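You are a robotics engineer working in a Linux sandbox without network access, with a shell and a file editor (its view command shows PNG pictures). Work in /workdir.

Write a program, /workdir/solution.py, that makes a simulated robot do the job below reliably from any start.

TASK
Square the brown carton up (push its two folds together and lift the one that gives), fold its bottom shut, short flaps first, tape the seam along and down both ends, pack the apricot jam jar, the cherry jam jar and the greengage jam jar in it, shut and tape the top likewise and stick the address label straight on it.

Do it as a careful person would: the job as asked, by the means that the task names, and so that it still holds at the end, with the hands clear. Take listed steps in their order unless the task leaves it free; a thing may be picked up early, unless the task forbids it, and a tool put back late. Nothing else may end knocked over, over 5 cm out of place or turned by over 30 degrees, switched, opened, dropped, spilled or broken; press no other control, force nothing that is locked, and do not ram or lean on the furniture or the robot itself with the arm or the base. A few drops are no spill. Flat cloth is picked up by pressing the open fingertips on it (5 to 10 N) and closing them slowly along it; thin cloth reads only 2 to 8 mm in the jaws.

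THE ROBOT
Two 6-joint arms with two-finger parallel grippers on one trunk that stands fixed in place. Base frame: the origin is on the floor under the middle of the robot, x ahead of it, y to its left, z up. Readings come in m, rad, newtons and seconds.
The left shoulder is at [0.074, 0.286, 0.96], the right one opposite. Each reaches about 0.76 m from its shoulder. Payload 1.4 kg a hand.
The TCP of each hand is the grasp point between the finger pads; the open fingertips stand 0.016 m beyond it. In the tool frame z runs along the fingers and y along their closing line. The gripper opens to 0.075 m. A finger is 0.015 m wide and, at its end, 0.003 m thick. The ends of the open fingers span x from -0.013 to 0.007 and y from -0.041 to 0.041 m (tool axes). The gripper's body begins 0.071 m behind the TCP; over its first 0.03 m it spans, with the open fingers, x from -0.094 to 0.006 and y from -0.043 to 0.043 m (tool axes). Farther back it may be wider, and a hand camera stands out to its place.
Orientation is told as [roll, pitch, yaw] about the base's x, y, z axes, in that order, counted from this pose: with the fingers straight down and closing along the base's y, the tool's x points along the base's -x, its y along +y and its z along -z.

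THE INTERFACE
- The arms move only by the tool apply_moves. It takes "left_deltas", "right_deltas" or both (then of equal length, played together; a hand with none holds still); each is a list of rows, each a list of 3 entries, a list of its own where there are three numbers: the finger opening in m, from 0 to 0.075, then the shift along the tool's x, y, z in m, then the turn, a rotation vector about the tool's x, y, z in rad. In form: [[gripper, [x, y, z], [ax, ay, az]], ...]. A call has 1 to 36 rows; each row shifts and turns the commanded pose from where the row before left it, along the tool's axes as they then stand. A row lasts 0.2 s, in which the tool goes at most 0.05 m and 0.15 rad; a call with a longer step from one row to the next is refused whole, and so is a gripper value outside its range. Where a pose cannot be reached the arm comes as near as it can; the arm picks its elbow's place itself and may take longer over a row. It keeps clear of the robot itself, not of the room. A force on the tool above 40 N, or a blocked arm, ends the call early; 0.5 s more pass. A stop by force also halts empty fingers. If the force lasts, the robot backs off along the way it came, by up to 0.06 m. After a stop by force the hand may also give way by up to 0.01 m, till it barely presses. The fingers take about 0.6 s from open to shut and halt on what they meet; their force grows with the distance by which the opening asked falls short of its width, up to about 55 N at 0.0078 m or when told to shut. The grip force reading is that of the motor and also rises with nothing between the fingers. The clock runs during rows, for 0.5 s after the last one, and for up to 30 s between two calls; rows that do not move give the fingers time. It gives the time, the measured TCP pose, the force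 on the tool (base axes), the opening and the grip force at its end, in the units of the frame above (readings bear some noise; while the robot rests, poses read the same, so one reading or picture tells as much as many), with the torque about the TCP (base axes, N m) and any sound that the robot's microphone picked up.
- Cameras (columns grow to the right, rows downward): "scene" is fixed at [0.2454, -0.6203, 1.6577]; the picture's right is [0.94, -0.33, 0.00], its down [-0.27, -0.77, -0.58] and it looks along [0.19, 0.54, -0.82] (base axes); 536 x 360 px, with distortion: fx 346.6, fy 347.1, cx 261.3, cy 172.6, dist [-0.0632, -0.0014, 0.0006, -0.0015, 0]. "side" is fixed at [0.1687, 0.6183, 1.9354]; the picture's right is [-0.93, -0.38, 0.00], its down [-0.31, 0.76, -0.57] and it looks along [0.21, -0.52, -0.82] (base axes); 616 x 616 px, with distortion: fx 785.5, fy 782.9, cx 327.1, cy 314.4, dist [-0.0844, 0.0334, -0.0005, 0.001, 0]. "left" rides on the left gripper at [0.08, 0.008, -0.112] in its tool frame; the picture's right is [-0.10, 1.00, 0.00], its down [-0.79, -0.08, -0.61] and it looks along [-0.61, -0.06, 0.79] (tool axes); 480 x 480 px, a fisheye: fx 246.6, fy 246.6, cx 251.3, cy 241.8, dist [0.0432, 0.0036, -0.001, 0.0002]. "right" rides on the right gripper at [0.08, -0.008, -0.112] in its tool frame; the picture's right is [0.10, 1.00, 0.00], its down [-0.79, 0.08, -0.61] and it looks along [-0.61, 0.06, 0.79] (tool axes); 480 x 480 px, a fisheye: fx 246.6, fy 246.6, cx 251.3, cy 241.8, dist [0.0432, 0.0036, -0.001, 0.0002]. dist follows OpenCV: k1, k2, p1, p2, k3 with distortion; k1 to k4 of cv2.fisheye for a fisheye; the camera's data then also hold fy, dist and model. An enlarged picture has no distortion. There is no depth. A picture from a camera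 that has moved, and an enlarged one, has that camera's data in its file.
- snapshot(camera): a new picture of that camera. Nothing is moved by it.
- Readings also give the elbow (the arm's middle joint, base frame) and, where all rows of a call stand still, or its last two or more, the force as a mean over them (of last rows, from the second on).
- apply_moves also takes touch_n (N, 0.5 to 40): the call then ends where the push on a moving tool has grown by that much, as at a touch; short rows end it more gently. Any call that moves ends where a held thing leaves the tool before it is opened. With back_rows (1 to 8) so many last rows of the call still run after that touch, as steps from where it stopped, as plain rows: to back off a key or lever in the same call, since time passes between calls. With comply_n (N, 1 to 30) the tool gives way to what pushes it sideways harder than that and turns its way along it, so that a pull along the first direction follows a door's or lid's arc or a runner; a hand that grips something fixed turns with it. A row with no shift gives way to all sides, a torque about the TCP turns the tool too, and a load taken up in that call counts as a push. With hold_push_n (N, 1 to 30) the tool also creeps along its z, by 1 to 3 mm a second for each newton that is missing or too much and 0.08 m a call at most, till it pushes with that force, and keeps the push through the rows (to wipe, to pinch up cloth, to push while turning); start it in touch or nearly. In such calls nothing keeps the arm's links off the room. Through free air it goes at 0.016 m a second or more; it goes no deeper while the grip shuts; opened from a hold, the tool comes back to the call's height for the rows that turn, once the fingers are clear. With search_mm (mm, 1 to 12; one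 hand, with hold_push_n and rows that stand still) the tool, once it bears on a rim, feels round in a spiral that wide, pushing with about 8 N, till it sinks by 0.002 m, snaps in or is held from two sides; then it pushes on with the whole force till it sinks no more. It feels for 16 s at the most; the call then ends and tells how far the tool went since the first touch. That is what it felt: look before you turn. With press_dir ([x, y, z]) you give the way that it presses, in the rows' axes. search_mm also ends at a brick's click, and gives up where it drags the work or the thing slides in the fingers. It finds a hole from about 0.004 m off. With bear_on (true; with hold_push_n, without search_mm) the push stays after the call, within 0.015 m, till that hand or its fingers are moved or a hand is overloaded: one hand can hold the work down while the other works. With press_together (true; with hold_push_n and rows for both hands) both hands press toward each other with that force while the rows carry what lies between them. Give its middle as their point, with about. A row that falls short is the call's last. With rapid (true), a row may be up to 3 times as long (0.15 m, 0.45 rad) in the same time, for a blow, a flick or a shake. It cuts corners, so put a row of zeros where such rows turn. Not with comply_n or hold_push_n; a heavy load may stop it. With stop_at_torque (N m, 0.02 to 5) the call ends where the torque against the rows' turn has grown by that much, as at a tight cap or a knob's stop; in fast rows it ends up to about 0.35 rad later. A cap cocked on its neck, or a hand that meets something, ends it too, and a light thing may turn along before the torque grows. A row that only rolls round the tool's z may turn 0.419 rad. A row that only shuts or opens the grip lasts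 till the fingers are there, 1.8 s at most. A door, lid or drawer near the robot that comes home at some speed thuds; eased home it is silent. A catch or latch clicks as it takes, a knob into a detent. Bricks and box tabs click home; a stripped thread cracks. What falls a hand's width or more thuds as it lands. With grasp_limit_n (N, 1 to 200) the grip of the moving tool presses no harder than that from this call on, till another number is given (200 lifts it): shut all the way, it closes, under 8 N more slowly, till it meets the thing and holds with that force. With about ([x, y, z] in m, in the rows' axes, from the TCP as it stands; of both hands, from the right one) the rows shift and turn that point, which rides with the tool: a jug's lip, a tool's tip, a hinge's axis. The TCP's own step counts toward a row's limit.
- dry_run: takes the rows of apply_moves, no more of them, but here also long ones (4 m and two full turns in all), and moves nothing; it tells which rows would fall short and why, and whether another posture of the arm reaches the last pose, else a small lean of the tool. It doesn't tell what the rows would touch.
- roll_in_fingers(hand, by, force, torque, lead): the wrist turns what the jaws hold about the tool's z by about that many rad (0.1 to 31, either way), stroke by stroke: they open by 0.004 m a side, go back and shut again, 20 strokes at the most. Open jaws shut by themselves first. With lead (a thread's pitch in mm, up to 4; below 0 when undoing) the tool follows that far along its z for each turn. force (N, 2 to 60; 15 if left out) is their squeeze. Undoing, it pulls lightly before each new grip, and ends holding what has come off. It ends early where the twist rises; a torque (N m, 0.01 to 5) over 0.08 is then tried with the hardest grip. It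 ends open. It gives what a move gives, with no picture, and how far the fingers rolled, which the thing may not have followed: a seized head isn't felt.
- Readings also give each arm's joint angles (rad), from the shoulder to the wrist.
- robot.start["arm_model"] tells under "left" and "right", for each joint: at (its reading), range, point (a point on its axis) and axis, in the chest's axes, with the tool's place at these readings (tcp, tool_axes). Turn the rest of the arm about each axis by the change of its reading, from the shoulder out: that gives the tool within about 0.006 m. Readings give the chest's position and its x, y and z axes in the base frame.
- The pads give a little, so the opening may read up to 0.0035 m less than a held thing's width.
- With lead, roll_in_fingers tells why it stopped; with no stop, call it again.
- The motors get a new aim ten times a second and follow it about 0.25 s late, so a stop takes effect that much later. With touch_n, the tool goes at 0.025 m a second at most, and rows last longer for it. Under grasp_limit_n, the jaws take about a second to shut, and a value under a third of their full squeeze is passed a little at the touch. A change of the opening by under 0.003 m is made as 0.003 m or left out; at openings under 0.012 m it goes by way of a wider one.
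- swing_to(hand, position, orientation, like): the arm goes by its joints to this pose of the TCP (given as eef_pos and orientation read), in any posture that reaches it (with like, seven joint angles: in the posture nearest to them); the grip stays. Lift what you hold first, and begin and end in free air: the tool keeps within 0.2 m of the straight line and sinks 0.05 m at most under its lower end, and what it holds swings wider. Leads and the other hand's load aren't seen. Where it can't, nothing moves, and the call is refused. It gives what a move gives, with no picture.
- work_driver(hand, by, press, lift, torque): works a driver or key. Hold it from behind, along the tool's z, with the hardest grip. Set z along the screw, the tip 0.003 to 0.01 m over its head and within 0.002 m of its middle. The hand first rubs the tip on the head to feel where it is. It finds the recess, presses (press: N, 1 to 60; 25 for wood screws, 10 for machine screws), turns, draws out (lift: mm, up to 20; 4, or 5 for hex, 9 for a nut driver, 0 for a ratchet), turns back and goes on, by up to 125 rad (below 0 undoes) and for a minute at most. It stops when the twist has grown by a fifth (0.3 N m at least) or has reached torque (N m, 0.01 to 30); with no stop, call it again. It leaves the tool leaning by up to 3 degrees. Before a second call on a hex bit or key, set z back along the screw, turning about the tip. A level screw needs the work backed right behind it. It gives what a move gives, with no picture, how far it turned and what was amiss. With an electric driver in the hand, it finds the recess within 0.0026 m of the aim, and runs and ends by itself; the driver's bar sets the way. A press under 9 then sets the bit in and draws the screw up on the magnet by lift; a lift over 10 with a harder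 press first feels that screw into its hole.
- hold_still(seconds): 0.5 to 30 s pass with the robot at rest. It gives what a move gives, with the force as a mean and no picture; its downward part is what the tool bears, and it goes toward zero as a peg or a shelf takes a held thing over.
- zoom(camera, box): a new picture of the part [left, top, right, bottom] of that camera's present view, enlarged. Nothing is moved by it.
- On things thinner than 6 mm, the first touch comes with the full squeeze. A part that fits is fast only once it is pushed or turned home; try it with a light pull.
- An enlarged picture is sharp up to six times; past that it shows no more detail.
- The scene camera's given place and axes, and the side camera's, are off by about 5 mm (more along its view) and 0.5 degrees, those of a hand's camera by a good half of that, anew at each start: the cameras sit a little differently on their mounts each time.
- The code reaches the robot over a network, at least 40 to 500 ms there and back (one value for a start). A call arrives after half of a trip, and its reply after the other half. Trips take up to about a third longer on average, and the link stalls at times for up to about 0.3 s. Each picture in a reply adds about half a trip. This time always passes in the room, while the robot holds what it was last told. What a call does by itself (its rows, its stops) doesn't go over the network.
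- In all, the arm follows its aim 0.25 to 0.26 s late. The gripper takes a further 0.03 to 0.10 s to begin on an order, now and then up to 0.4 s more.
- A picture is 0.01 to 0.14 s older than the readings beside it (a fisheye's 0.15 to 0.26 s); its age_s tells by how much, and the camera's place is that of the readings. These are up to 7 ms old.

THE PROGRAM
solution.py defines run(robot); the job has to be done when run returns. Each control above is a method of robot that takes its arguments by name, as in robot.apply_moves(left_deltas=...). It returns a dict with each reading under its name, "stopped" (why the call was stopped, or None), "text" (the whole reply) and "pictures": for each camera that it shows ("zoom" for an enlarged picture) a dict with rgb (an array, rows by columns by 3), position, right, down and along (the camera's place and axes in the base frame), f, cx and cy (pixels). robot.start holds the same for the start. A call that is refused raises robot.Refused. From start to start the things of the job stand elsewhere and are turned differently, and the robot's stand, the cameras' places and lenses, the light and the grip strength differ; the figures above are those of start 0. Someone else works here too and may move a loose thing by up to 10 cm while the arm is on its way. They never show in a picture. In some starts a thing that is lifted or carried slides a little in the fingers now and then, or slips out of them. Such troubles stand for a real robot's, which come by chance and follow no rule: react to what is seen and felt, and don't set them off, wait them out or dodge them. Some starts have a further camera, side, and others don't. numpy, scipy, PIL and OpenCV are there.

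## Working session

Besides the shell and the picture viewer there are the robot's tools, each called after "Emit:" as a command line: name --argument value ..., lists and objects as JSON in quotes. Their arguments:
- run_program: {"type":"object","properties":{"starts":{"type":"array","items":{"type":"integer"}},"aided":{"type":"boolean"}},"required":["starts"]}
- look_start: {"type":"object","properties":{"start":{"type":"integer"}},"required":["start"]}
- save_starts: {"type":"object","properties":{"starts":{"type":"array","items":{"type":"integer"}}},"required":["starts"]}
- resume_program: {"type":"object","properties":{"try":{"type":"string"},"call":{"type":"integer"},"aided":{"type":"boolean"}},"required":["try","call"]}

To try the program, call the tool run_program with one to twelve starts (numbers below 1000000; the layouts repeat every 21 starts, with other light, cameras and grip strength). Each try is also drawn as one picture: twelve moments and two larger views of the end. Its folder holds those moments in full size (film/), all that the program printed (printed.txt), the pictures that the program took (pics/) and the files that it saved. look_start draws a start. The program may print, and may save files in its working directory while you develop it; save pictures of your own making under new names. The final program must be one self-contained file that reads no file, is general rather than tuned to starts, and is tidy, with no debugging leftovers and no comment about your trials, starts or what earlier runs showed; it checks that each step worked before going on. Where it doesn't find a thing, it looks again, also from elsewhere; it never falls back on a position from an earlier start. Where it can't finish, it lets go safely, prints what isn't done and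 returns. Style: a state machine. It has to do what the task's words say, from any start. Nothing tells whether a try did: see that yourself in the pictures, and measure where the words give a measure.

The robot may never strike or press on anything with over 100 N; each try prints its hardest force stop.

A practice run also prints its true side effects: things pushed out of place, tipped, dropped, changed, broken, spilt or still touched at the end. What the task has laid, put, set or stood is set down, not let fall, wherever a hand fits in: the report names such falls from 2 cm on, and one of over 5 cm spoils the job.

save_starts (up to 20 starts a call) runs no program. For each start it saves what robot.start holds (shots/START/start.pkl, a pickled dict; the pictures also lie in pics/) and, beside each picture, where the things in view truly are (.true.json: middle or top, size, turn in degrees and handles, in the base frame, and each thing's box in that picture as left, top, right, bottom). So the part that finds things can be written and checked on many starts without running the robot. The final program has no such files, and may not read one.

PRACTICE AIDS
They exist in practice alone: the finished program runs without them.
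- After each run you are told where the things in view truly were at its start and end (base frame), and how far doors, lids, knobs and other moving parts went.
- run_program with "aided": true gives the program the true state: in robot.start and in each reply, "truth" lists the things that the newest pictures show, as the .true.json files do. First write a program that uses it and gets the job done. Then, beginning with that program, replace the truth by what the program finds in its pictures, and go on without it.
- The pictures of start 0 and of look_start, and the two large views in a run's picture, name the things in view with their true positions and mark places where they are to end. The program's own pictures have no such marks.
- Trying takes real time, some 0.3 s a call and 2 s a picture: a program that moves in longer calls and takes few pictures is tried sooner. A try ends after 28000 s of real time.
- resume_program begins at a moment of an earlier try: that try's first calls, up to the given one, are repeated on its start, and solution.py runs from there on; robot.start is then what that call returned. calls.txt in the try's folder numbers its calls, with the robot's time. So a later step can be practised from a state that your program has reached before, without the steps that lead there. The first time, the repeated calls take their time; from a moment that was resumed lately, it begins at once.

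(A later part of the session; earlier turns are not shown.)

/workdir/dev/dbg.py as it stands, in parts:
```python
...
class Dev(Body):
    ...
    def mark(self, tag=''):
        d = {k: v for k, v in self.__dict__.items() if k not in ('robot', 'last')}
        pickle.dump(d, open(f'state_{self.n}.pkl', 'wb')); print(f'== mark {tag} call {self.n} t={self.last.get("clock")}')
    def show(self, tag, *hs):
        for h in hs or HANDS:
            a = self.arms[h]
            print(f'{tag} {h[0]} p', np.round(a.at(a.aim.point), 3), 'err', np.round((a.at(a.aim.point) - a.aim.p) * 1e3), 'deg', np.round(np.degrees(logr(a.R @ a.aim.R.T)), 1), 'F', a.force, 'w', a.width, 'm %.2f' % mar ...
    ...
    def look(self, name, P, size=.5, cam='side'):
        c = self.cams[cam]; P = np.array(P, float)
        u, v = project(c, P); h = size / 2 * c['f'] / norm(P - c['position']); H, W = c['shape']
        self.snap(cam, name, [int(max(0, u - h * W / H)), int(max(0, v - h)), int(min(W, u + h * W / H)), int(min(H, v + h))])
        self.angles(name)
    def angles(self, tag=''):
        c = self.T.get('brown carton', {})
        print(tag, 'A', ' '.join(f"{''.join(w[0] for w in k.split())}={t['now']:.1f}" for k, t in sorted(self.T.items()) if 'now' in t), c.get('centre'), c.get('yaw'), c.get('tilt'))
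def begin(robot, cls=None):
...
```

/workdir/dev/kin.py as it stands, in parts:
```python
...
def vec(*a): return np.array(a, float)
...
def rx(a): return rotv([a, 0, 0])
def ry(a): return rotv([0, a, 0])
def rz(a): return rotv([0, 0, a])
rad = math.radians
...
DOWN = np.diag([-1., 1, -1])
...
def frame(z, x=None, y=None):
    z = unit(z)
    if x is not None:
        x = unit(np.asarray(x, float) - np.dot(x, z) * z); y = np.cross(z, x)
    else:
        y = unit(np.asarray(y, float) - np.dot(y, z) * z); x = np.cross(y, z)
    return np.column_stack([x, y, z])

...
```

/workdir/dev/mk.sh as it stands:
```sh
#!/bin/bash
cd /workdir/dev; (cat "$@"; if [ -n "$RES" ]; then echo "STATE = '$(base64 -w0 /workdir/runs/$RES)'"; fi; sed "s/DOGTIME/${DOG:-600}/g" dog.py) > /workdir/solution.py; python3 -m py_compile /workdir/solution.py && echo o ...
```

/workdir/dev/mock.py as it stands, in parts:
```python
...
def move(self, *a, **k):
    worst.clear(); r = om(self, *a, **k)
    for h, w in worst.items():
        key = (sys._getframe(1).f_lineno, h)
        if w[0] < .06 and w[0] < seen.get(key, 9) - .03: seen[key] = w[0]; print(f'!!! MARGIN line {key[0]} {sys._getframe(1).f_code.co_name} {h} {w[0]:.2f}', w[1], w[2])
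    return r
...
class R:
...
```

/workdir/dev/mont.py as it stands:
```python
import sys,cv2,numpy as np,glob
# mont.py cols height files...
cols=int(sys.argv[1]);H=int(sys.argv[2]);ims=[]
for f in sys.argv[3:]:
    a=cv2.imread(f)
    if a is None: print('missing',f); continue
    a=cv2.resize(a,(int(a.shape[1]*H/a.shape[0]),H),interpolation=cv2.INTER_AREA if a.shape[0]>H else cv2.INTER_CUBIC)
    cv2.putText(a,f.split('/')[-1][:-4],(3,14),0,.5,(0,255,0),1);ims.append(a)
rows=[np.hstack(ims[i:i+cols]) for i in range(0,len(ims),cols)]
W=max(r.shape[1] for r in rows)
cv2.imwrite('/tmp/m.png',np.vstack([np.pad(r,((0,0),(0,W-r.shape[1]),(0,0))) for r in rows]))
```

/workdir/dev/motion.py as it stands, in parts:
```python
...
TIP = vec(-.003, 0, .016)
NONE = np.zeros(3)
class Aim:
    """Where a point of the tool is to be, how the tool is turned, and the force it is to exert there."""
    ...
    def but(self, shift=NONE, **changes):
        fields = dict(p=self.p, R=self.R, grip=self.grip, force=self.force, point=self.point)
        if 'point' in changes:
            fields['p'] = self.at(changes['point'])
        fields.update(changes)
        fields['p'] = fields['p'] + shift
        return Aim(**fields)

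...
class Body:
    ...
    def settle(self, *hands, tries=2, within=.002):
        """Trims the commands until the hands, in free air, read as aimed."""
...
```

```bash
cd /workdir/runs/035_start0; head -20 printed.txt; python3 ../../dev/mont.py 4 400 as.png bs.png cs.png ds.png es.png fs.png bc.png cc.png ec.png fc.png && echo done
```

```text
a r p [ 0.558 -0.151  0.804] err [-2. -1. -0.] deg [-0.6  0.6 -0.3] F [-0.1 -0.3 -2.8] w 0.0217 m 0.56
as A bbf=0.0 btf=0.4 bw=178.0 fbf=-0.0 ftf=-0.0 lbf=0.0 ltf=0.0 lw=2.0 [0.526, 0.044, 0.742] -85.0 0
ac A bbf=0.0 bw=178.0 fbf=-0.0 ftf=-0.0 lbf=0.0 ltf=0.0 lw=2.0 rw=2.0 [0.526, 0.044, 0.742] -85.0 0
   {'name': 'red tape gun', 'centre': [0.57, -0.193, 0.95], 'size': [0.307, 0.125, 0.058], 'yaw': 173.0, 'tilt': 88, 'foot_top_z': [0.794, 1.105], 'handles': [[0.57, -0.177, 1.043]]}
b r p [ 0.555 -0.154  0.759] err [-5. -4. -5.] deg [-0.1  1.1 -0.7] F [-1.4 -0.2  3.4] w 0.0217 m 0.40
bs A btf=0.4 bw=178.0 fbf=0.0 ftf=0.0 lbf=0.3 ltf=0.0 lw=2.0 rbf=0.0 [0.526, 0.044, 0.742] -85.0 0
bc A bw=178.0 fbf=0.0 ftf=0.0 lbf=0.3 ltf=0.0 lw=2.0 rtf=-0.0 rw=2.0 [0.526, 0.044, 0.742] -85.0 0
   {'name': 'red tape gun', 'centre': [0.568, -0.198, 0.905], 'size': [0.307, 0.125, 0.058], 'yaw': 164.0, 'tilt': 88, 'foot_top_z': [0.749, 1.061], 'handles': [[0.569, -0.182, 0.999]]}
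== mark  call 20 t=None
c r p [ 0.523 -0.027  0.76 ] err [-17.  25.  -4.] deg [2.7 2.  3.4] F [-1.2 -2.1  0.9] w 0.0217 m 0.43
cs A bbf=0.0 btf=0.4 bw=178.0 fbf=0.0 ftf=0.0 lbf=0.3 ltf=0.0 lw=2.0 [0.526, 0.044, 0.742] -85.0 0
cc A bbf=0.0 btf=0.4 bw=178.0 fbf=0.0 ftf=0.0 lbf=0.3 ltf=0.0 lw=2.0 [0.526, 0.044, 0.742] -85.0 0
   {'name': 'red tape gun', 'centre': [0.543, -0.08, 0.902], 'size': [0.307, 0.125, 0.058], 'yaw': 138.0, 'tilt': 87, 'foot_top_z': [0.743, 1.061], 'handles': [[0.545, -0.069, 0.997]]}
== mark  call 23 t=None
d r p [ 0.52  -0.04   0.758] err [-20.  12.  -6.] deg [0.6 2.3 2.8] F [ 0.8  0.2 -0.1] w 0.0217 m 0.20
ds A btf=0.4 bw=178.0 fbf=0.0 ftf=0.0 lbf=0.2 ltf=0.0 lw=2.0 rbf=0.0 [0.526, 0.044, 0.742] -85.0 0
dc A btf=0.4 bw=178.0 fbf=0.0 ftf=0.0 lbf=0.2 ltf=0.0 lw=2.0 rtf=-0.0 [0.526, 0.044, 0.742] -85.0 0
   {'name': 'red tape gun', 'centre': [0.553, -0.144, 0.858], 'size': [0.307, 0.125, 0.058], 'yaw': 111.0, 'tilt': 87, 'foot_top_z': [0.694, 1.023], 'handles': [[0.567, -0.176, 0.946]]}
e r p [ 0.523 -0.035  0.76 ] err [-16.   7.  -4.] deg [-1.   0.8  2.8] F [-0.8  0.  -0.2] w 0.0217 m 0.08
es A btf=0.4 bw=178.0 fbf=0.0 ftf=0.0 lbf=0.2 ltf=0.0 lw=2.0 rbf=0.0 [0.526, 0.044, 0.742] -85.0 0
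done
```

View /tmp/m.png

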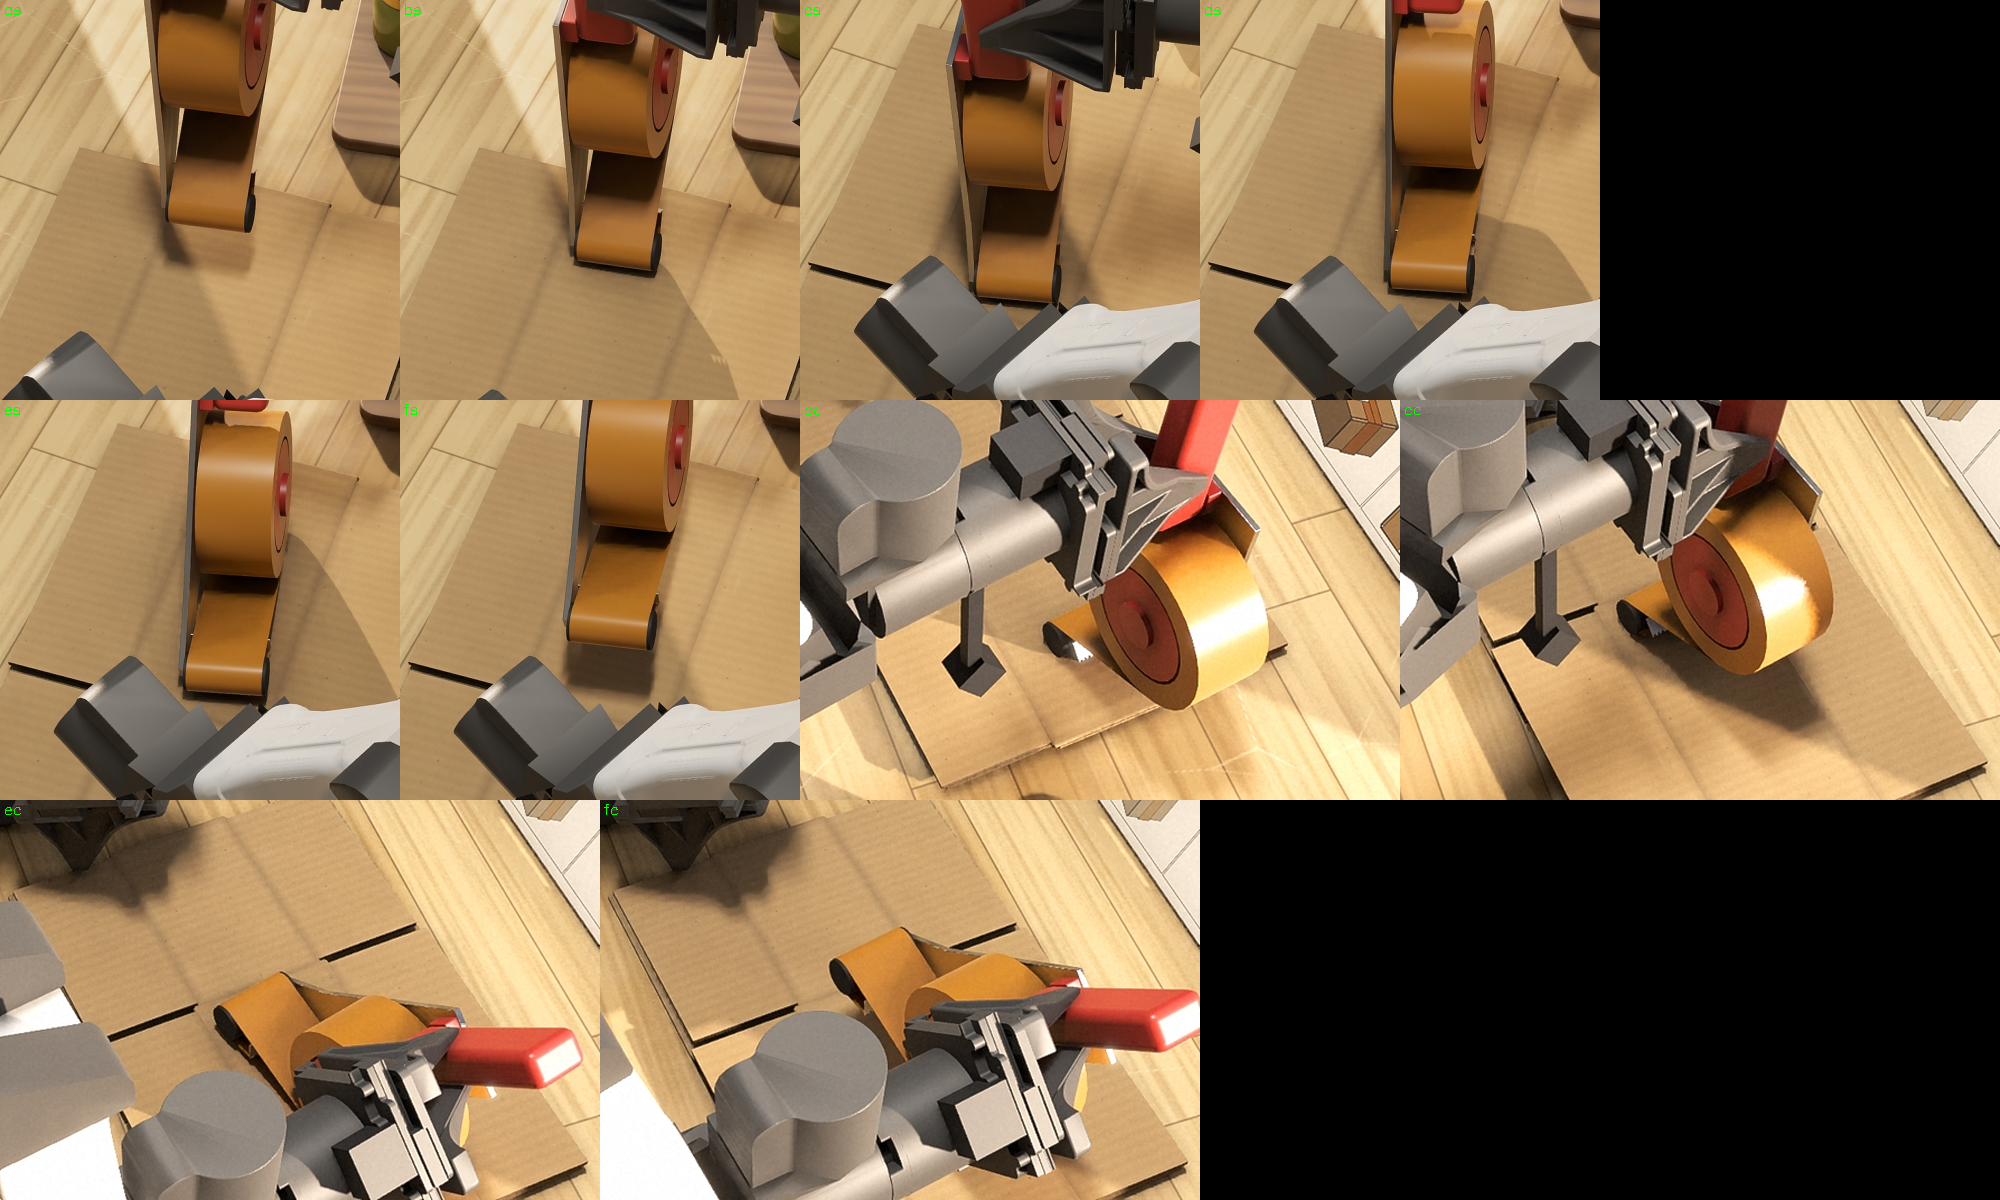

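```bash
cd /workdir/dev; cat > e1.py <<'EOF'
def run(robot):
    b = begin(robot)
    ROLL = vec(.1965, .0333, -.004)
    az = .2; m = rz(az) @ Y
    def G(p, lean, f=NONE): return Aim(p, rz(az) @ rx(-rad(lean)) @ np.column_stack([-Z, Y, X]), 0, f, ROLL)
    p0 = vec(.56, -.17, .764)
    def rep(tag, P):
        b.show(tag, 'right'); b.look(tag + 's', P + Z*.03, .35); b.look(tag + 'c', P + Z*.03, .35, 'scene')
    L = Aim(vec(.43, .13, .745), rz(-.6) @ ry(-.3) @ DOWN, 0, point=TIP)
    b.move(right=G(p0 + Z*.04, 25), left=L.but(Z*.05), speed=.12)
    b.move(right=G(p0, 25, -Z*16), left=L.but(force=-Z*10), speed=.05, rest=5); b.show('pressed'); b.mark()
    p1 = p0 + m*.08
    b.move(right=G(p1, 25, -Z*16 + m*3), speed=.04); rep('a', p1); b.mark()
    p1 = p0 + m*.2
    b.move(right=G(p1, 25, -Z*16 + m*3), speed=.04); rep('b', p1); b.mark()
    b.move(right=G(p1 + Z*.05, 25), speed=.05); rep('c', p1); b.mark()
    print(b.last['text'])
EOF
RES=034_start0/state_14.pkl DOG=200 ./mk.sh kin.py motion.py dbg.py e1.py; timeout 60 python3 mock.py
```

```text
ok
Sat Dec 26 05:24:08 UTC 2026
== mark  call 16 t=5.8
== mark  call 19 t=8.7
== mark  call 22 t=12.6
== mark  call 25 t=14.7
clock
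wall 1 s
sim time 14.700000000000001
```

Emit:
resume_program --try "034_start0" --call 14 --aided true

```text
start 0: the program ran to its end; ended at 39 s after 11 calls; force stops 0; side effects: parcel gun is still touched; picture: runs/036_start0/film.png
truly, at the start (base frame, m): brown carton middle [0.526, 0.044, 0.742], turned -85.0 degrees; apricot jam jar middle [0.411, -0.336, 0.782], turned -78.0 degrees; brown carton inside top [0.484, 0.04, 0.819], turned -85.0 degrees; cherry jam jar middle [0.433, -0.443, 0.782], turned -78.0 degrees; greengage jam jar middle [0.505, -0.372, 0.782], turned -78.0 degrees; address label middle [0.41, 0.26, 0.815], turned -100.0 degrees; brown carton left bottom flap middle [0.441, 0.066, 0.749], turned to 0.0 degrees (shut 90.0, open 0.0); brown carton front bottom flap middle [0.44, 0.036, 0.742], turned to 0.0 degrees (shut 90.0, open 0.0); label feeder middle [0.436, 0.255, 0.777], turned -100.0 degrees; jam board middle [0.461, -0.381, 0.746], turned -78.0 degrees; brown carton back bottom flap middle [0.454, -0.113, 0.751], turned to 0.0 degrees (shut 90.0, open 0.0); brown carton left wall middle [0.523, 0.074, 0.749], turned to 2.0 degrees (shut 90.0, open 0.0); brown carton right bottom flap middle [0.46, -0.143, 0.744], turned to -0.0 degrees (shut 90.0, open 0.0); brown carton back wall middle [0.54, -0.106, 0.751], turned to 178.0 degrees (shut 90.0, open 0.0); brown carton left top flap middle [0.605, 0.081, 0.749], turned to 0.0 degrees (shut 90.0, open 0.0); brown carton front top flap middle [0.612, 0.052, 0.742], turned to 0.0 degrees (shut 90.0, open 0.0)
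truly, at the end (base frame, m): brown carton middle [0.526, 0.044, 0.742], turned -85.0 degrees; apricot jam jar middle [0.411, -0.336, 0.782], turned -78.0 degrees; brown carton inside top [0.484, 0.04, 0.818], turned -85.0 degrees; cherry jam jar middle [0.433, -0.443, 0.782], turned -78.0 degrees; greengage jam jar middle [0.505, -0.372, 0.782], turned -78.0 degrees; address label middle [0.41, 0.26, 0.815], turned -100.0 degrees; red tape gun middle [0.522, -0.009, 0.956], turned -91.0 degrees; brown carton left bottom flap middle [0.441, 0.066, 0.749], turned to -0.6 degrees (shut 90.0, open 0.0); label feeder middle [0.436, 0.255, 0.777], turned -100.0 degrees; brown carton front bottom flap middle [0.44, 0.036, 0.742], turned to 0.0 degrees (shut 90.0, open 0.0); brown carton left wall middle [0.523, 0.074, 0.748], turned to 2.0 degrees (shut 90.0, open 0.0); brown carton left top flap middle [0.605, 0.081, 0.748], turned to 0.0 degrees (shut 90.0, open 0.0); brown carton front top flap middle [0.612, 0.052, 0.742], turned to 0.1 degrees (shut 90.0, open 0.0); brown carton back bottom flap middle [0.454, -0.114, 0.751], turned to 0.0 degrees (shut 90.0, open 0.0); brown carton back wall middle [0.54, -0.106, 0.751], turned to 178.0 degrees (shut 90.0, open 0.0); brown carton back top flap middle [0.626, -0.097, 0.751], turned to 0.0 degrees (shut 90.0, open 0.0)
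truly, parts that move: brown carton left bottom flap turns from 90 (shut) to 0 (open) degrees: 0 at the start, -0.6 to 0.5 on the way, -0.6 at the end; brown carton front bottom flap turns from 90 (shut) to 0 (open) degrees: 0 at the start, -0.1 to 0 on the way, 0 at the end; brown carton back bottom flap turns from 90 (shut) to 0 (open) degrees: 0 at the start, 0 to 0 on the way, 0 at the end; brown carton left wall turns from 90 (shut) to 0 (open) degrees: 2 at the start, 2 to 2 on the way, 2 at the end; brown carton right bottom flap turns from 90 (shut) to 0 (open) degrees: -0 at the start, -0 to -0 on the way, -0 at the end; brown carton back wall turns from 90 (shut) to 0 (open) degrees: 178 at the start, 178 to 178 on the way, 178 at the end; brown carton left top flap turns from 90 (shut) to 0 (open) degrees: 0 at the start, 0 to 0 on the way, 0 at the end; brown carton front top flap turns from 90 (shut) to 0 (open) degrees: 0 at the start, 0 to 0.1 on the way, 0.1 at the end
pressed l p [0.408 0.139 0.74 ] err [-22.   9.  -5.] deg [ 1.9  4.2 -0.2] F [-2.2  1.6 16.5] w 0.0 m 1.18
pressed r p [ 0.549 -0.181  0.755] err [-11. -11.  -9.] deg [-1.7  1.7 -0.9] F [-1.9  0.   8.9] w 0.0217 m 0.38
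== mark  call 16 t=28.9
a r p [ 0.539 -0.09   0.758] err [-5.  2. -6.] deg [-1.   1.1  1.3] F [ 0.6 -2.7  9.6] w 0.0217 m 0.44
as A bbf=0.0 btf=0.0 bw=178.0 fbf=-0.1 ftf=-0.0 lbf=0.5 ltf=0.0 lw=2.0 [0.526, 0.044, 0.745] -85.0 2
ac A bbf=0.0 bw=178.0 fbf=-0.1 ftf=-0.0 lbf=0.5 ltf=0.0 lw=2.0 rw=2.0 [0.526, 0.044, 0.745] -85.0 2
== mark  call 19 t=None
[20] None ['right hand out of reach, approached as far as the arm can: row 9 (row 9: the arm would meet the other arm; short by 0.006 m and 0.0 rad)']
b r p [ 0.528 -0.01   0.76 ] err [  7. -36.  -4.] deg [1.9 0.4 2.5] F [-0.6 -1.8 10.3] w 0.0217 m 0.60
bs A bbf=0.0 btf=0.0 bw=178.0 fbf=0.0 ftf=0.1 lbf=-0.6 ltf=0.0 lw=2.0 [0.526, 0.044, 0.742] -85.0 0
bc A bbf=0.0 btf=0.0 bw=178.0 fbf=0.0 ftf=0.1 lbf=-0.6 ltf=0.0 lw=2.0 [0.526, 0.044, 0.742] -85.0 0
== mark  call 22 t=None
c r p [ 0.519 -0.027  0.809] err [ -1. -53.  -5.] deg [-0.1  3.2  0.3] F [ 0.3  0.2 -4.7] w 0.0217 m 0.76
cs A bbf=0.0 btf=0.0 bw=178.0 fbf=0.0 ftf=0.1 lbf=-0.6 ltf=0.0 lw=2.0 [0.526, 0.044, 0.742] -85.0 0
cc A bbf=0.0 btf=0.0 bw=178.0 fbf=0.0 ftf=0.1 lbf=-0.6 ltf=0.0 lw=2.0 [0.526, 0.044, 0.742] -85.0 0
== mark  call 25 t=None
3.25 times; it has an f, cx and cy of its own
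wall 41 s
```

```bash
cd /workdir/runs/036_start0; python3 ../../dev/mont.py 3 450 as.png bs.png cs.png ac.png bc.png cc.png && echo done
```

```text
done
```

View /tmp/m.png

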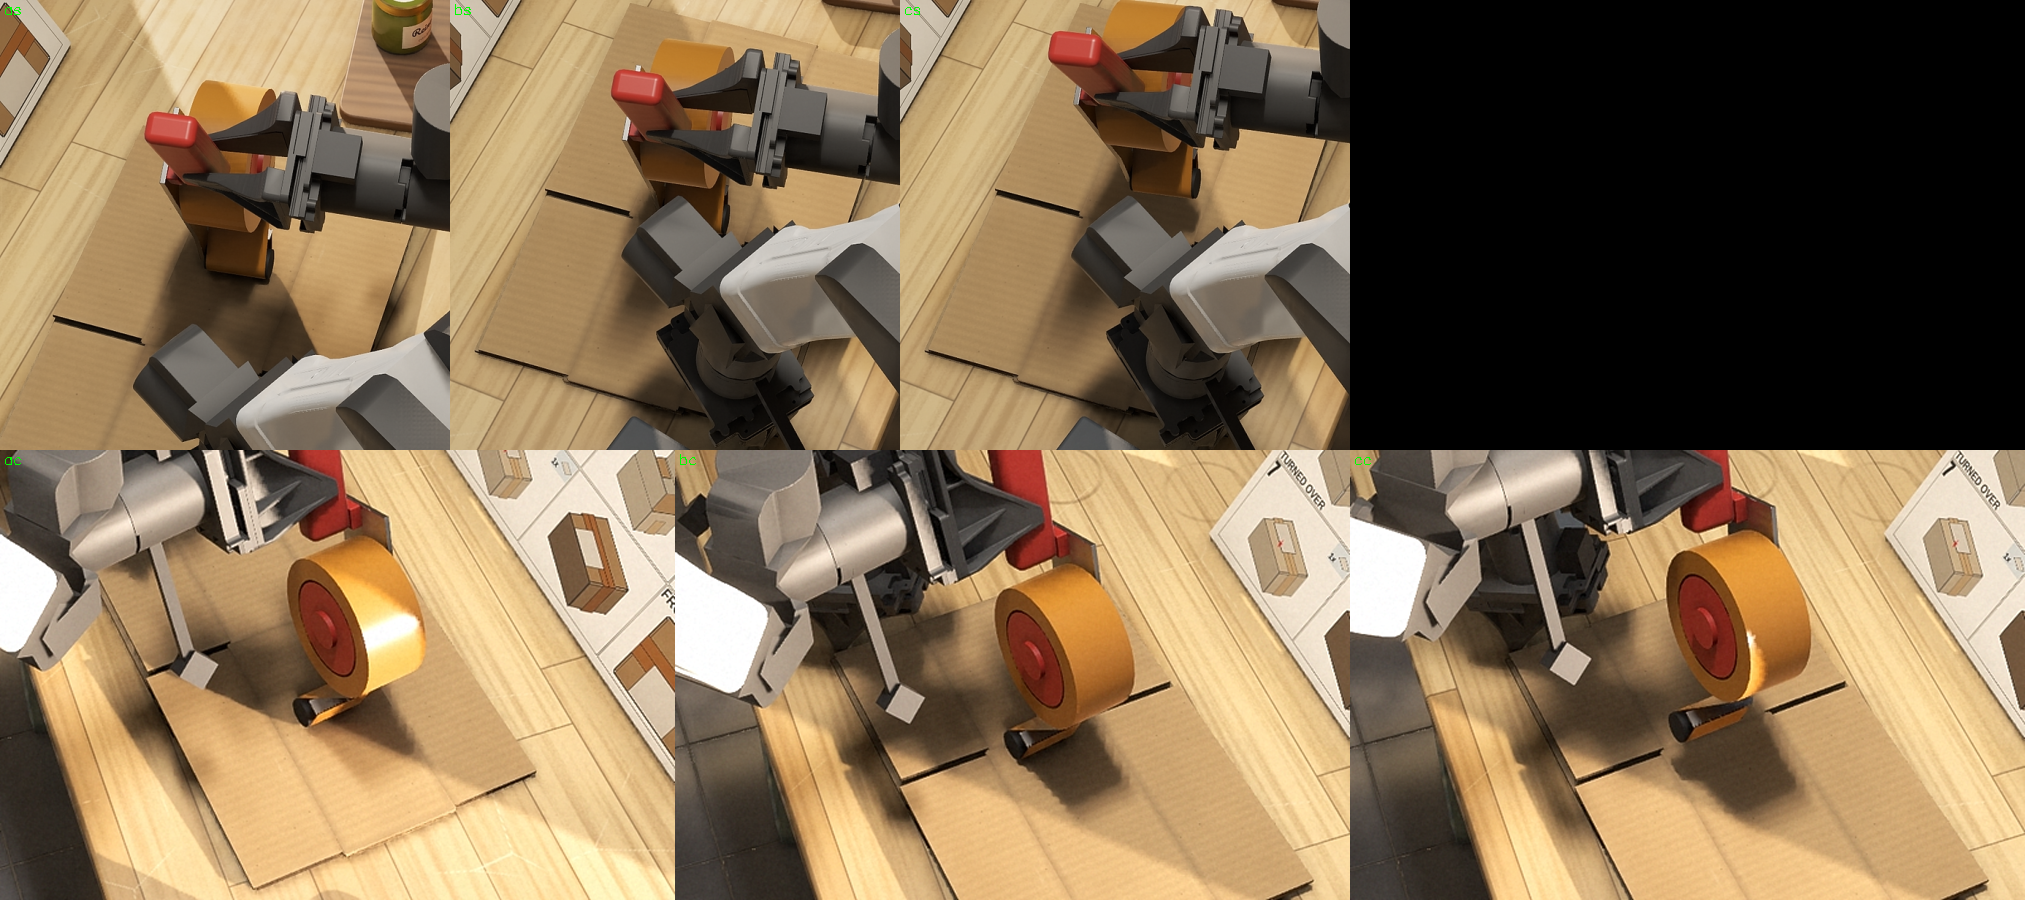

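```bash
cd /workdir/dev; cat > e1.py <<'EOF'
def run(robot):
    b = begin(robot)
    ROLL = vec(.1965, .0333, -.004)
    az = math.pi/2 + .087; m = rz(az) @ Y
    def G(p, lean, f=NONE): return Aim(p, rz(az) @ rx(-rad(lean)) @ np.column_stack([-Z, Y, X]), 0, f, ROLL)
    p0 = vec(.555, .077, .763)
    def rep(tag, P):
        b.show(tag, 'right'); b.look(tag + 's', P + Z*.03, .35); b.look(tag + 'c', P + Z*.03, .35, 'scene')
    b.move(left=Aim(vec(.3, .42, .98), DOWN, 0, point=TIP, by_joints=True))
    b.move(right=G(p0 + Z*.04, 10).but(by_joints=True), speed=.12); b.settle('right')
    b.move(right=G(p0, 10, -Z*10), speed=.05, rest=5); rep('a', p0); b.mark()
    p1 = p0 + m*.11
    b.move(right=G(p1, 10, -Z*10 + m*2), speed=.04); rep('b', p1); b.mark()
    b.move(right=G(p1 + Z*.05, 10), speed=.05); rep('c', p1); b.mark()
EOF
RES=034_start0/state_14.pkl DOG=200 ./mk.sh kin.py motion.py dbg.py e1.py; timeout 60 python3 mock.py
```

```text
ok
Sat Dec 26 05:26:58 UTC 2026
== mark  call 19 t=9.3
== mark  call 22 t=13.0
== mark  call 25 t=14.9
wall 1 s
sim time 14.9
```

Emit:
resume_program --try "034_start0" --call 14 --aided true

```text
start 0: the program ran to its end; ended at 43 s after 13 calls; force stops 0; side effects: parcel gun is still touched; picture: runs/037_start0/film.png
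truly, at the start (base frame, m): brown carton middle [0.526, 0.044, 0.742], turned -85.0 degrees; apricot jam jar middle [0.411, -0.336, 0.782], turned -78.0 degrees; brown carton inside top [0.484, 0.04, 0.819], turned -85.0 degrees; cherry jam jar middle [0.433, -0.443, 0.782], turned -78.0 degrees; greengage jam jar middle [0.505, -0.372, 0.782], turned -78.0 degrees; address label middle [0.41, 0.26, 0.815], turned -100.0 degrees; brown carton left bottom flap middle [0.441, 0.066, 0.749], turned to 0.0 degrees (shut 90.0, open 0.0); brown carton front bottom flap middle [0.44, 0.036, 0.742], turned to 0.0 degrees (shut 90.0, open 0.0); label feeder middle [0.436, 0.255, 0.777], turned -100.0 degrees; jam board middle [0.461, -0.381, 0.746], turned -78.0 degrees; brown carton back bottom flap middle [0.454, -0.113, 0.751], turned to 0.0 degrees (shut 90.0, open 0.0); brown carton left wall middle [0.523, 0.074, 0.749], turned to 2.0 degrees (shut 90.0, open 0.0); brown carton right bottom flap middle [0.46, -0.143, 0.744], turned to -0.0 degrees (shut 90.0, open 0.0); brown carton back wall middle [0.54, -0.106, 0.751], turned to 178.0 degrees (shut 90.0, open 0.0); brown carton left top flap middle [0.605, 0.081, 0.749], turned to 0.0 degrees (shut 90.0, open 0.0); brown carton front top flap middle [0.612, 0.052, 0.742], turned to 0.0 degrees (shut 90.0, open 0.0)
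truly, at the end (base frame, m): brown carton middle [0.526, 0.044, 0.742], turned -85.0 degrees; apricot jam jar middle [0.411, -0.336, 0.782], turned -78.0 degrees; brown carton inside top [0.484, 0.04, 0.818], turned -85.0 degrees; cherry jam jar middle [0.433, -0.443, 0.782], turned -78.0 degrees; greengage jam jar middle [0.505, -0.372, 0.782], turned -78.0 degrees; address label middle [0.41, 0.26, 0.815], turned -100.0 degrees; red tape gun middle [0.466, 0.081, 0.954], turned -16.0 degrees; brown carton left bottom flap middle [0.441, 0.066, 0.748], turned to 0.4 degrees (shut 90.0, open 0.0); brown carton front bottom flap middle [0.44, 0.036, 0.742], turned to 0.0 degrees (shut 90.0, open 0.0); brown carton left wall middle [0.523, 0.074, 0.748], turned to 2.0 degrees (shut 90.0, open 0.0); label feeder middle [0.436, 0.255, 0.777], turned -100.0 degrees; brown carton left top flap middle [0.605, 0.081, 0.748], turned to 0.0 degrees (shut 90.0, open 0.0); brown carton front top flap middle [0.612, 0.052, 0.742], turned to 0.1 degrees (shut 90.0, open 0.0); brown carton back bottom flap middle [0.454, -0.114, 0.751], turned to 0.0 degrees (shut 90.0, open 0.0); brown carton back wall middle [0.54, -0.106, 0.751], turned to 178.0 degrees (shut 90.0, open 0.0); brown carton back top flap middle [0.626, -0.098, 0.751], turned to 0.4 degrees (shut 90.0, open 0.0)
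truly, parts that move: brown carton left bottom flap turns from 90 (shut) to 0 (open) degrees: 0 at the start, 0 to 0.4 on the way, 0.4 at the end; brown carton front bottom flap turns from 90 (shut) to 0 (open) degrees: 0 at the start, 0 to 0 on the way, 0 at the end; brown carton back bottom flap turns from 90 (shut) to 0 (open) degrees: 0 at the start, 0 to 0 on the way, 0 at the end; brown carton left wall turns from 90 (shut) to 0 (open) degrees: 2 at the start, 2 to 2 on the way, 2 at the end; brown carton right bottom flap turns from 90 (shut) to 0 (open) degrees: -0 at the start, -0 to -0 on the way, 0 at the end; brown carton back wall turns from 90 (shut) to 0 (open) degrees: 178 at the start, 178 to 178 on the way, 178 at the end; brown carton left top flap turns from 90 (shut) to 0 (open) degrees: 0 at the start, 0 to 0 on the way, 0 at the end; brown carton front top flap turns from 90 (shut) to 0 (open) degrees: 0 at the start, 0 to 0.1 on the way, 0.1 at the end
a r p [0.563 0.08  0.76 ] err [ 8.  3. -3.] deg [ 0.5 -1.2 -0.6] F [-1.6 -0.2  7.7] w 0.0217 m 0.28
as A bbf=0.0 btf=0.4 bw=178.0 fbf=0.0 ftf=0.1 lbf=0.0 ltf=0.0 lw=2.0 [0.526, 0.044, 0.742] -85.0 0
ac A bbf=0.0 btf=0.4 bw=178.0 fbf=0.0 ftf=0.1 lbf=0.0 ltf=0.0 lw=2.0 [0.526, 0.044, 0.742] -85.0 0
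== mark  call 21 t=None
b r p [0.453 0.071 0.76 ] err [ 7.  4. -3.] deg [ 0.5 -1.9  0.6] F [1.6 0.9 4.7] w 0.0217 m 0.36
bs A bbf=0.0 btf=0.4 bw=178.0 fbf=0.0 ftf=0.1 lbf=0.3 ltf=0.0 lw=2.0 [0.526, 0.044, 0.742] -85.0 0
bc A bbf=0.0 btf=0.4 bw=178.0 fbf=0.0 ftf=0.1 lbf=0.3 ltf=0.0 lw=2.0 [0.526, 0.044, 0.742] -85.0 0
== mark  call 24 t=None
c r p [0.451 0.07  0.81 ] err [ 6.  3. -3.] deg [ 0.  -0.4 -0.5] F [ 0.7 -0.8 -5.9] w 0.0217 m 0.36
cs A bbf=0.0 btf=0.4 bw=178.0 fbf=0.0 ftf=0.1 lbf=0.4 ltf=0.0 lw=2.0 [0.526, 0.044, 0.742] -85.0 0
cc A bbf=0.0 btf=0.4 bw=178.0 fbf=0.0 ftf=0.1 lbf=0.4 ltf=0.0 lw=2.0 [0.526, 0.044, 0.742] -85.0 0
== mark  call 27 t=None
wall 49 s
```

```bash
cd /workdir/runs/037_start0 && python3 ../../dev/mont.py 3 450 as.png bs.png cs.png ac.png bc.png cc.png && echo done
```

```text
done
```

View /tmp/m.png

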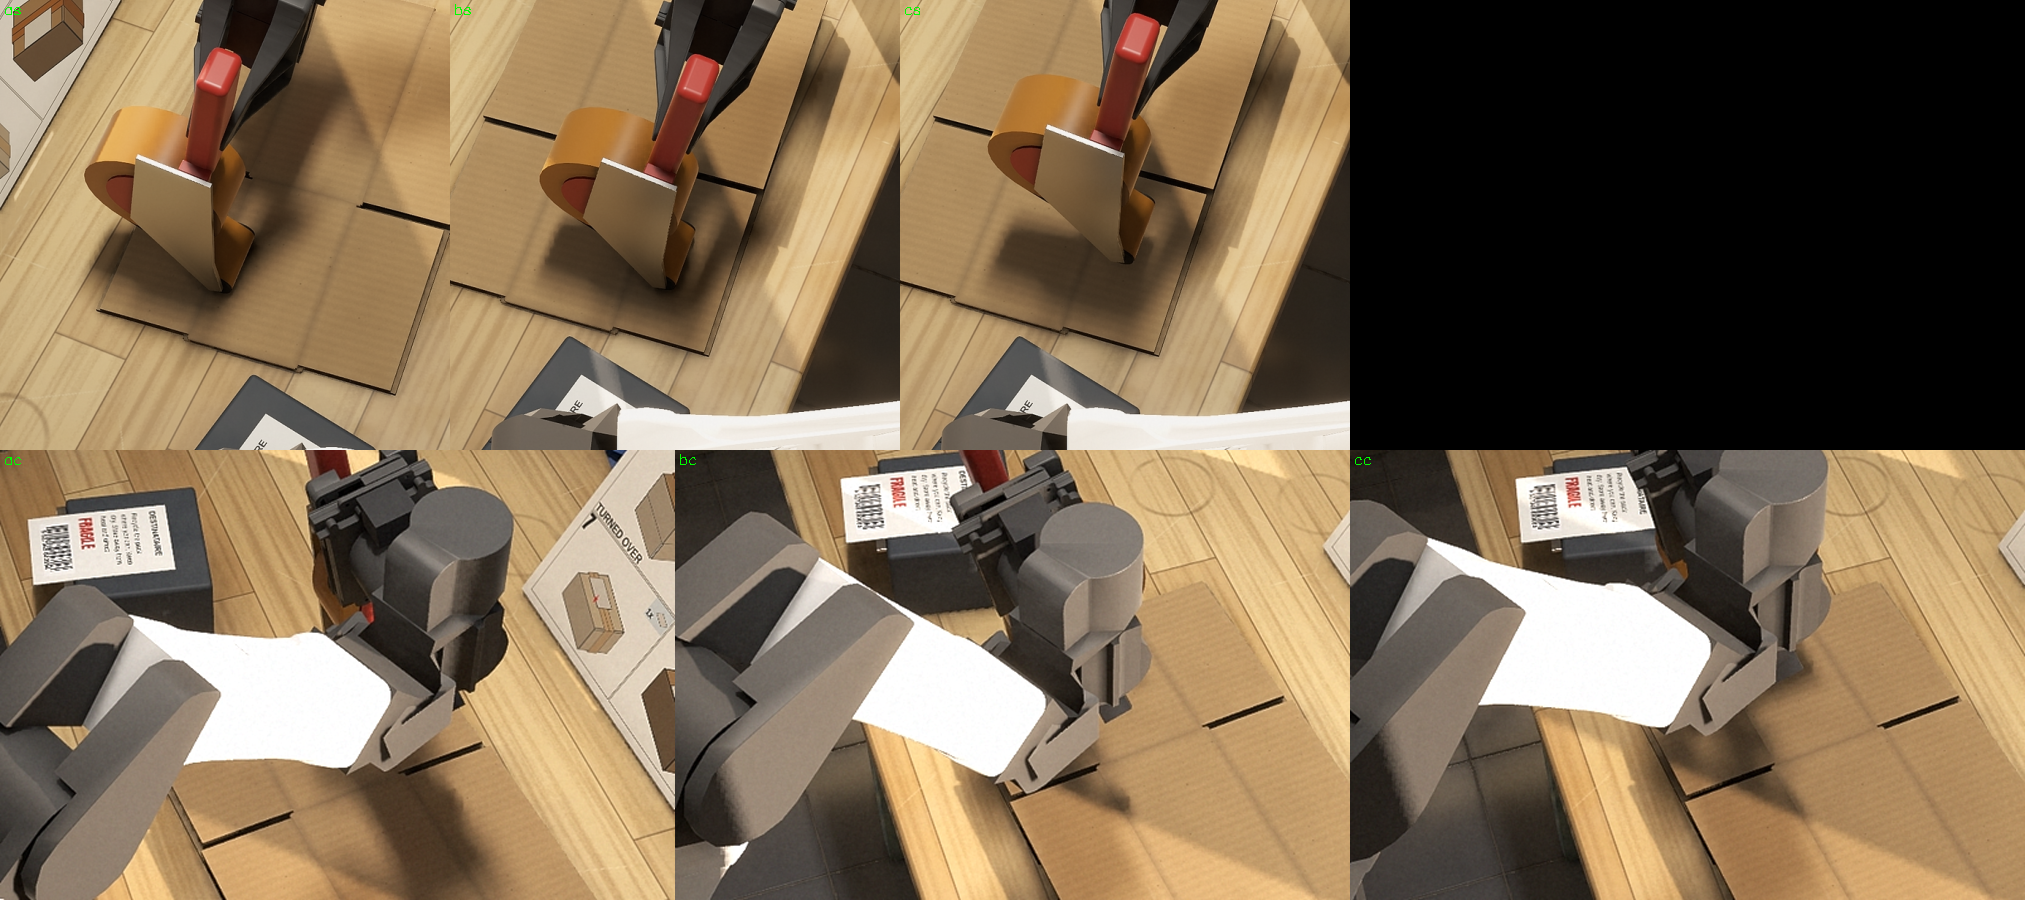

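```bash
cd /workdir/dev
cat ../runs/033_start0/printed.txt | tail -20; cat ../runs/033_start0/calls.txt | tail; ls ../runs/033_start0; python3 - <<'EOF'
import pickle,glob
for f in sorted(glob.glob('/workdir/runs/033_start0/a*.pkl')):
    p,T,A=pickle.load(open(f,'rb')); print(f, A['right'][0], A['left'][0])
    for t in T:
        if 'carton' in t['name']: print('   ',{k:v for k,v in t.items() if k not in('box','moves','shut_open','handles')})
EOF
```

```text
20 l p [ 0.297 -0.011  0.981] err [ 0.  0. -4.] deg [ 0.2  0.4 -0.1] F [-1.5  1.4 -0.9] w 0.0 m 0.88
 A bbf=-3.5 btf=0.9 bw=95.8 fbf=-1.4 ftf=1.2 lbf=1.6 ltf=-0.7 lw=84.2 rbf=-1.5 rw=84.2 [0.311, -0.107, 0.869] -75.0 76
30 l p [ 0.296 -0.019  0.975] err [-1.  1. -5.] deg [0.9 0.6 0. ] F [-0.8  3.  -1.3] w 0.0 m 0.90
 A bbf=-3.8 btf=0.9 bw=92.7 fbf=-1.4 ftf=1.2 lbf=1.8 ltf=-0.7 lw=87.3 rbf=-1.5 rw=87.3 [0.313, -0.115, 0.868] -75.0 76
45 l p [ 0.297 -0.029  0.969] err [-1.  2. -2.] deg [0.7 0.1 0.3] F [0.  0.8 1.1] w 0.0 m 0.94
 A bbf=-3.5 btf=0.9 bw=88.5 fbf=-1.4 ftf=1.2 lbf=3.1 ltf=-0.7 lw=91.5 rbf=-1.5 rw=91.5 [0.315, -0.127, 0.867] -75.0 76
back A bbf=-2.3 btf=0.9 bw=97.9 fbf=-1.4 ftf=1.2 lbf=2.1 ltf=-0.7 lw=82.1 rbf=-1.4 rw=82.1 [0.309, -0.103, 0.872] -75.0 78
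60 l p [ 0.296 -0.032  0.95 ] err [-3.  7. -9.] deg [1.8 1.  0.1] F [-0.9  1.6  1.2] w 0.0 m 0.97
 A bbf=-3.7 btf=0.9 bw=87.3 fbf=-1.4 ftf=1.2 lbf=2.8 ltf=-0.7 lw=92.7 rbf=-1.4 rw=92.7 [0.317, -0.131, 0.866] -75.0 76
90 l p [ 0.302 -0.038  0.923] err [-2.  6. -8.] deg [2.1 1.1 0.5] F [-0.2  1.2  2.2] w 0.0 m 0.97
 A bbf=-4.2 btf=0.9 bw=84.3 fbf=-1.4 ftf=1.3 lbf=1.8 ltf=-0.7 lw=95.7 rbf=-1.4 rw=95.7 [0.322, -0.142, 0.864] -75.0 75
105 l p [ 0.305 -0.037  0.914] err [-2.  4. -3.] deg [1.1 0.8 0.4] F [-1.   1.2  3.1] w 0.0 m 0.98
 A bbf=-4.5 btf=0.9 bw=84.9 fbf=-1.4 ftf=1.3 lbf=1.5 ltf=-0.7 lw=95.1 rbf=-1.4 rw=95.1 [0.323, -0.143, 0.863] -76.0 75
120 l p [ 0.308 -0.036  0.908] err [-3. -2.  4.] deg [-0.7  0.6 -0.3] F [-1.3  0.5  4.2] w 0.0 m 0.98
 A bbf=-5.0 btf=0.9 bw=86.6 fbf=-1.4 ftf=1.3 lbf=1.5 ltf=-0.7 lw=93.4 rbf=-1.4 rw=93.4 [0.325, -0.143, 0.861] -76.0 74
a1 A bbf=-5.0 btf=0.9 bw=86.6 fbf=-1.4 ftf=1.3 lbf=1.5 ltf=-0.7 lw=93.4 rbf=-1.4 rw=93.4 [0.325, -0.143, 0.861] -76.0 74
back A bbf=-1.2 btf=0.9 bw=99.2 fbf=-1.4 ftf=1.3 lbf=1.6 ltf=-0.7 lw=80.8 rbf=-1.4 rw=80.8 [0.307, -0.103, 0.875] -75.0 79
a2 A bbf=-1.4 btf=0.9 bw=99.5 fbf=-1.4 ftf=1.2 lbf=1.6 ltf=-0.7 lw=80.5 rbf=-1.4 rw=80.5 [0.308, -0.101, 0.875] -75.0 79
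== mark  call 45 t=None
wall 86 s
36 59.2 s apply_moves
37 60.7 s apply_moves
38 62.4 s apply_moves
39 63.9 s apply_moves
40 65.2 s apply_moves
41 66.4 s apply_moves
42 66.6 s zoom
43 70.0 s apply_moves
44 80.6 s hold_still
45 80.8 s zoom
a1.pkl
a1.png
a2.pkl
a2.png
calls.txt
film
film.png
pics
printed.txt
solution.py
state_30.pkl
state_45.pkl
/workdir/runs/033_start0/a1.pkl [ 0.4358 -0.0617  0.9907] [ 0.2997 -0.0293  0.9206]
    {'name': 'brown carton', 'centre': [0.325, -0.143, 0.861], 'size': [0.21, 0.096, 0.004], 'yaw': -76.0, 'tilt': 74, 'foot_top_z': [0.813, 0.908]}
    {'name': 'brown carton inside', 'top': [0.386, -0.129, 0.922], 'size': [0.198, 0.138], 'yaw': -76.0}
    {'name': 'brown carton back bottom flap', 'centre': [0.447, -0.105, 0.986], 'axis': [0.24, -0.97, -0.01], 'pivot': [0.454, -0.103, 0.948], 'now': -5.0}
    {'name': 'brown carton left bottom flap', 'centre': [0.349, -0.025, 0.962], 'axis': [0.92, 0.29, 0.27], 'pivot': [0.358, -0.021, 0.925], 'now': 1.5}
    {'name': 'brown carton left wall', 'centre': [0.37, -0.018, 0.882], 'axis': [-0.26, -0.08, 0.96], 'pivot': [0.439, 0.002, 0.903], 'now': 93.4}
    {'name': 'brown carton back wall', 'centre': [0.466, -0.099, 0.902], 'axis': [-0.26, -0.08, 0.96], 'pivot': [0.49, -0.201, 0.9], 'now': 86.6}
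    {'name': 'brown carton front bottom flap', 'centre': [0.302, -0.15, 0.943], 'axis': [-0.24, 0.97, 0.01], 'pivot': [0.312, -0.147, 0.907], 'now': -1.4}
    {'name': 'brown carton left top flap', 'centre': [0.391, -0.011, 0.803], 'axis': [-0.92, -0.29, -0.27], 'pivot': [0.381, -0.014, 0.84], 'now': -0.7}
    {'name': 'brown carton right bottom flap', 'centre': [0.4, -0.232, 0.959], 'axis': [-0.92, -0.29, -0.27], 'pivot': [0.41, -0.228, 0.923], 'now': -1.4}
    {'name': 'brown carton back top flap', 'centre': [0.488, -0.093, 0.819], 'axis': [-0.24, 0.97, 0.01], 'pivot': [0.479, -0.095, 0.856], 'now': 0.9}
    {'name': 'brown carton front top flap', 'centre': [0.348, -0.137, 0.778], 'axis': [0.24, -0.97, -0.01], 'pivot': [0.337, -0.14, 0.814], 'now': 1.3}
    {'name': 'brown carton right wall', 'centre': [0.422, -0.225, 0.88], 'axis': [-0.26, -0.08, 0.96], 'pivot': [0.352, -0.245, 0.86], 'now': 93.4}
/workdir/runs/033_start0/a2.pkl [ 0.433  -0.0554  0.9946] [0.2866 0.0024 1.0141]
    {'name': 'brown carton', 'centre': [0.308, -0.101, 0.875], 'size': [0.21, 0.096, 0.004], 'yaw': -75.0, 'tilt': 79, 'foot_top_z': [0.821, 0.928]}
    {'name': 'brown carton inside', 'top': [0.374, -0.087, 0.931], 'size': [0.198, 0.138], 'yaw': -75.0}
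    {'name': 'brown carton back bottom flap', 'centre': [0.444, -0.098, 0.988], 'axis': [0.25, -0.97, -0.06], 'pivot': [0.45, -0.094, 0.95], 'now': -1.4}
    {'name': 'brown carton left bottom flap', 'centre': [0.342, -0.001, 0.975], 'axis': [0.98, 0.07, 0.18], 'pivot': [0.349, 0.004, 0.938], 'now': 1.6}
    {'name': 'brown carton back wall', 'centre': [0.458, -0.089, 0.903], 'axis': [-0.18, -0.1, 0.98], 'pivot': [0.483, -0.191, 0.897], 'now': 99.5}
    {'name': 'brown carton front bottom flap', 'centre': [0.292, -0.11, 0.959], 'axis': [-0.25, 0.97, 0.06], 'pivot': [0.299, -0.106, 0.922], 'now': -1.4}
    {'name': 'brown carton left wall', 'centre': [0.357, 0.008, 0.895], 'axis': [-0.18, -0.1, 0.98], 'pivot': [0.43, 0.012, 0.909], 'now': 80.5}
    {'name': 'brown carton right bottom flap', 'centre': [0.395, -0.208, 0.963], 'axis': [-0.98, -0.07, -0.18], 'pivot': [0.402, -0.203, 0.926], 'now': -1.4}
    {'name': 'brown carton back top flap', 'centre': [0.473, -0.08, 0.818], 'axis': [-0.25, 0.97, 0.06], 'pivot': [0.467, -0.084, 0.856], 'now': 0.9}
    {'name': 'brown carton right wall', 'centre': [0.41, -0.198, 0.883], 'axis': [-0.18, -0.1, 0.98], 'pivot': [0.336, -0.202, 0.869], 'now': 80.5}
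    {'name': 'brown carton left top flap', 'centre': [0.371, 0.017, 0.814], 'axis': [-0.98, -0.07, -0.18], 'pivot': [0.365, 0.013, 0.852], 'now': -0.7}
    {'name': 'brown carton front top flap', 'centre': [0.324, -0.092, 0.79], 'axis': [0.25, -0.97, -0.06], 'pivot': [0.316, -0.096, 0.827], 'now': 1.2}
```

```bash
cd /workdir/dev; cat > e1.py <<'EOF'
def run(robot):
    b = begin(robot)
    def axes(tilt, yaw): 
        Q = rz(yaw) @ ry(math.pi/2 - tilt); return Q, Q @ -Y, Q @ -X, Q @ Z
    RH = rz(.3) @ ry(-math.pi/2) @ rz(-math.pi/2) @ DOWN
    off = vec(-.056, -.04, .01)
    def L(th, f, gap=.007, yaw=.1):
        Q, e, d, w = axes(.35, yaw)
        g = Aim(vec(.46, -.05, .995), Q @ RH, 0, point=TIP)
        D = g.p + np.column_stack([e, d, w]) @ off
        th = rad(th); u, m = -math.cos(th)*e - math.sin(th)*w, math.cos(th)*w - math.sin(th)*e
        c = D + .12*u + gap*m - d*.02
        return dict(left=Aim(c, frame(-d - 1.1*m, x=u), 0, -m*f, TIP), right=g.but(point=g.R.T @ (c - g.tcp), force=m*f*.9))
    b.move(**L(70, 0, .03)); b.look('a0', vec(.4, -.05, .9), .5)
    for th in 90, 110, 125:
        b.move(**L(th, 2.5), speed=.08); b.show(f'{th}'); b.angles()
    b.look('a1', vec(.4, -.05, .9), .5)
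    b.move(**L(70, 0, .02), speed=.08); b.angles('back')
    b.move(**L(135, 3), speed=.08); b.show('135'); b.angles()
    b.move(**L(75, 0, .02), speed=.08); b.angles('back')
    b.look('a2', vec(.4, -.05, .9), .5); b.mark()
EOF
RES=033_start0/state_45.pkl DOG=200 ./mk.sh kin.py motion.py dbg.py e1.py; timeout 60 python3 mock.py
```

```text
ok
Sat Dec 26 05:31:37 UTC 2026
== mark  call 55 t=23.1
wall 1 s
sim time 23.1
```

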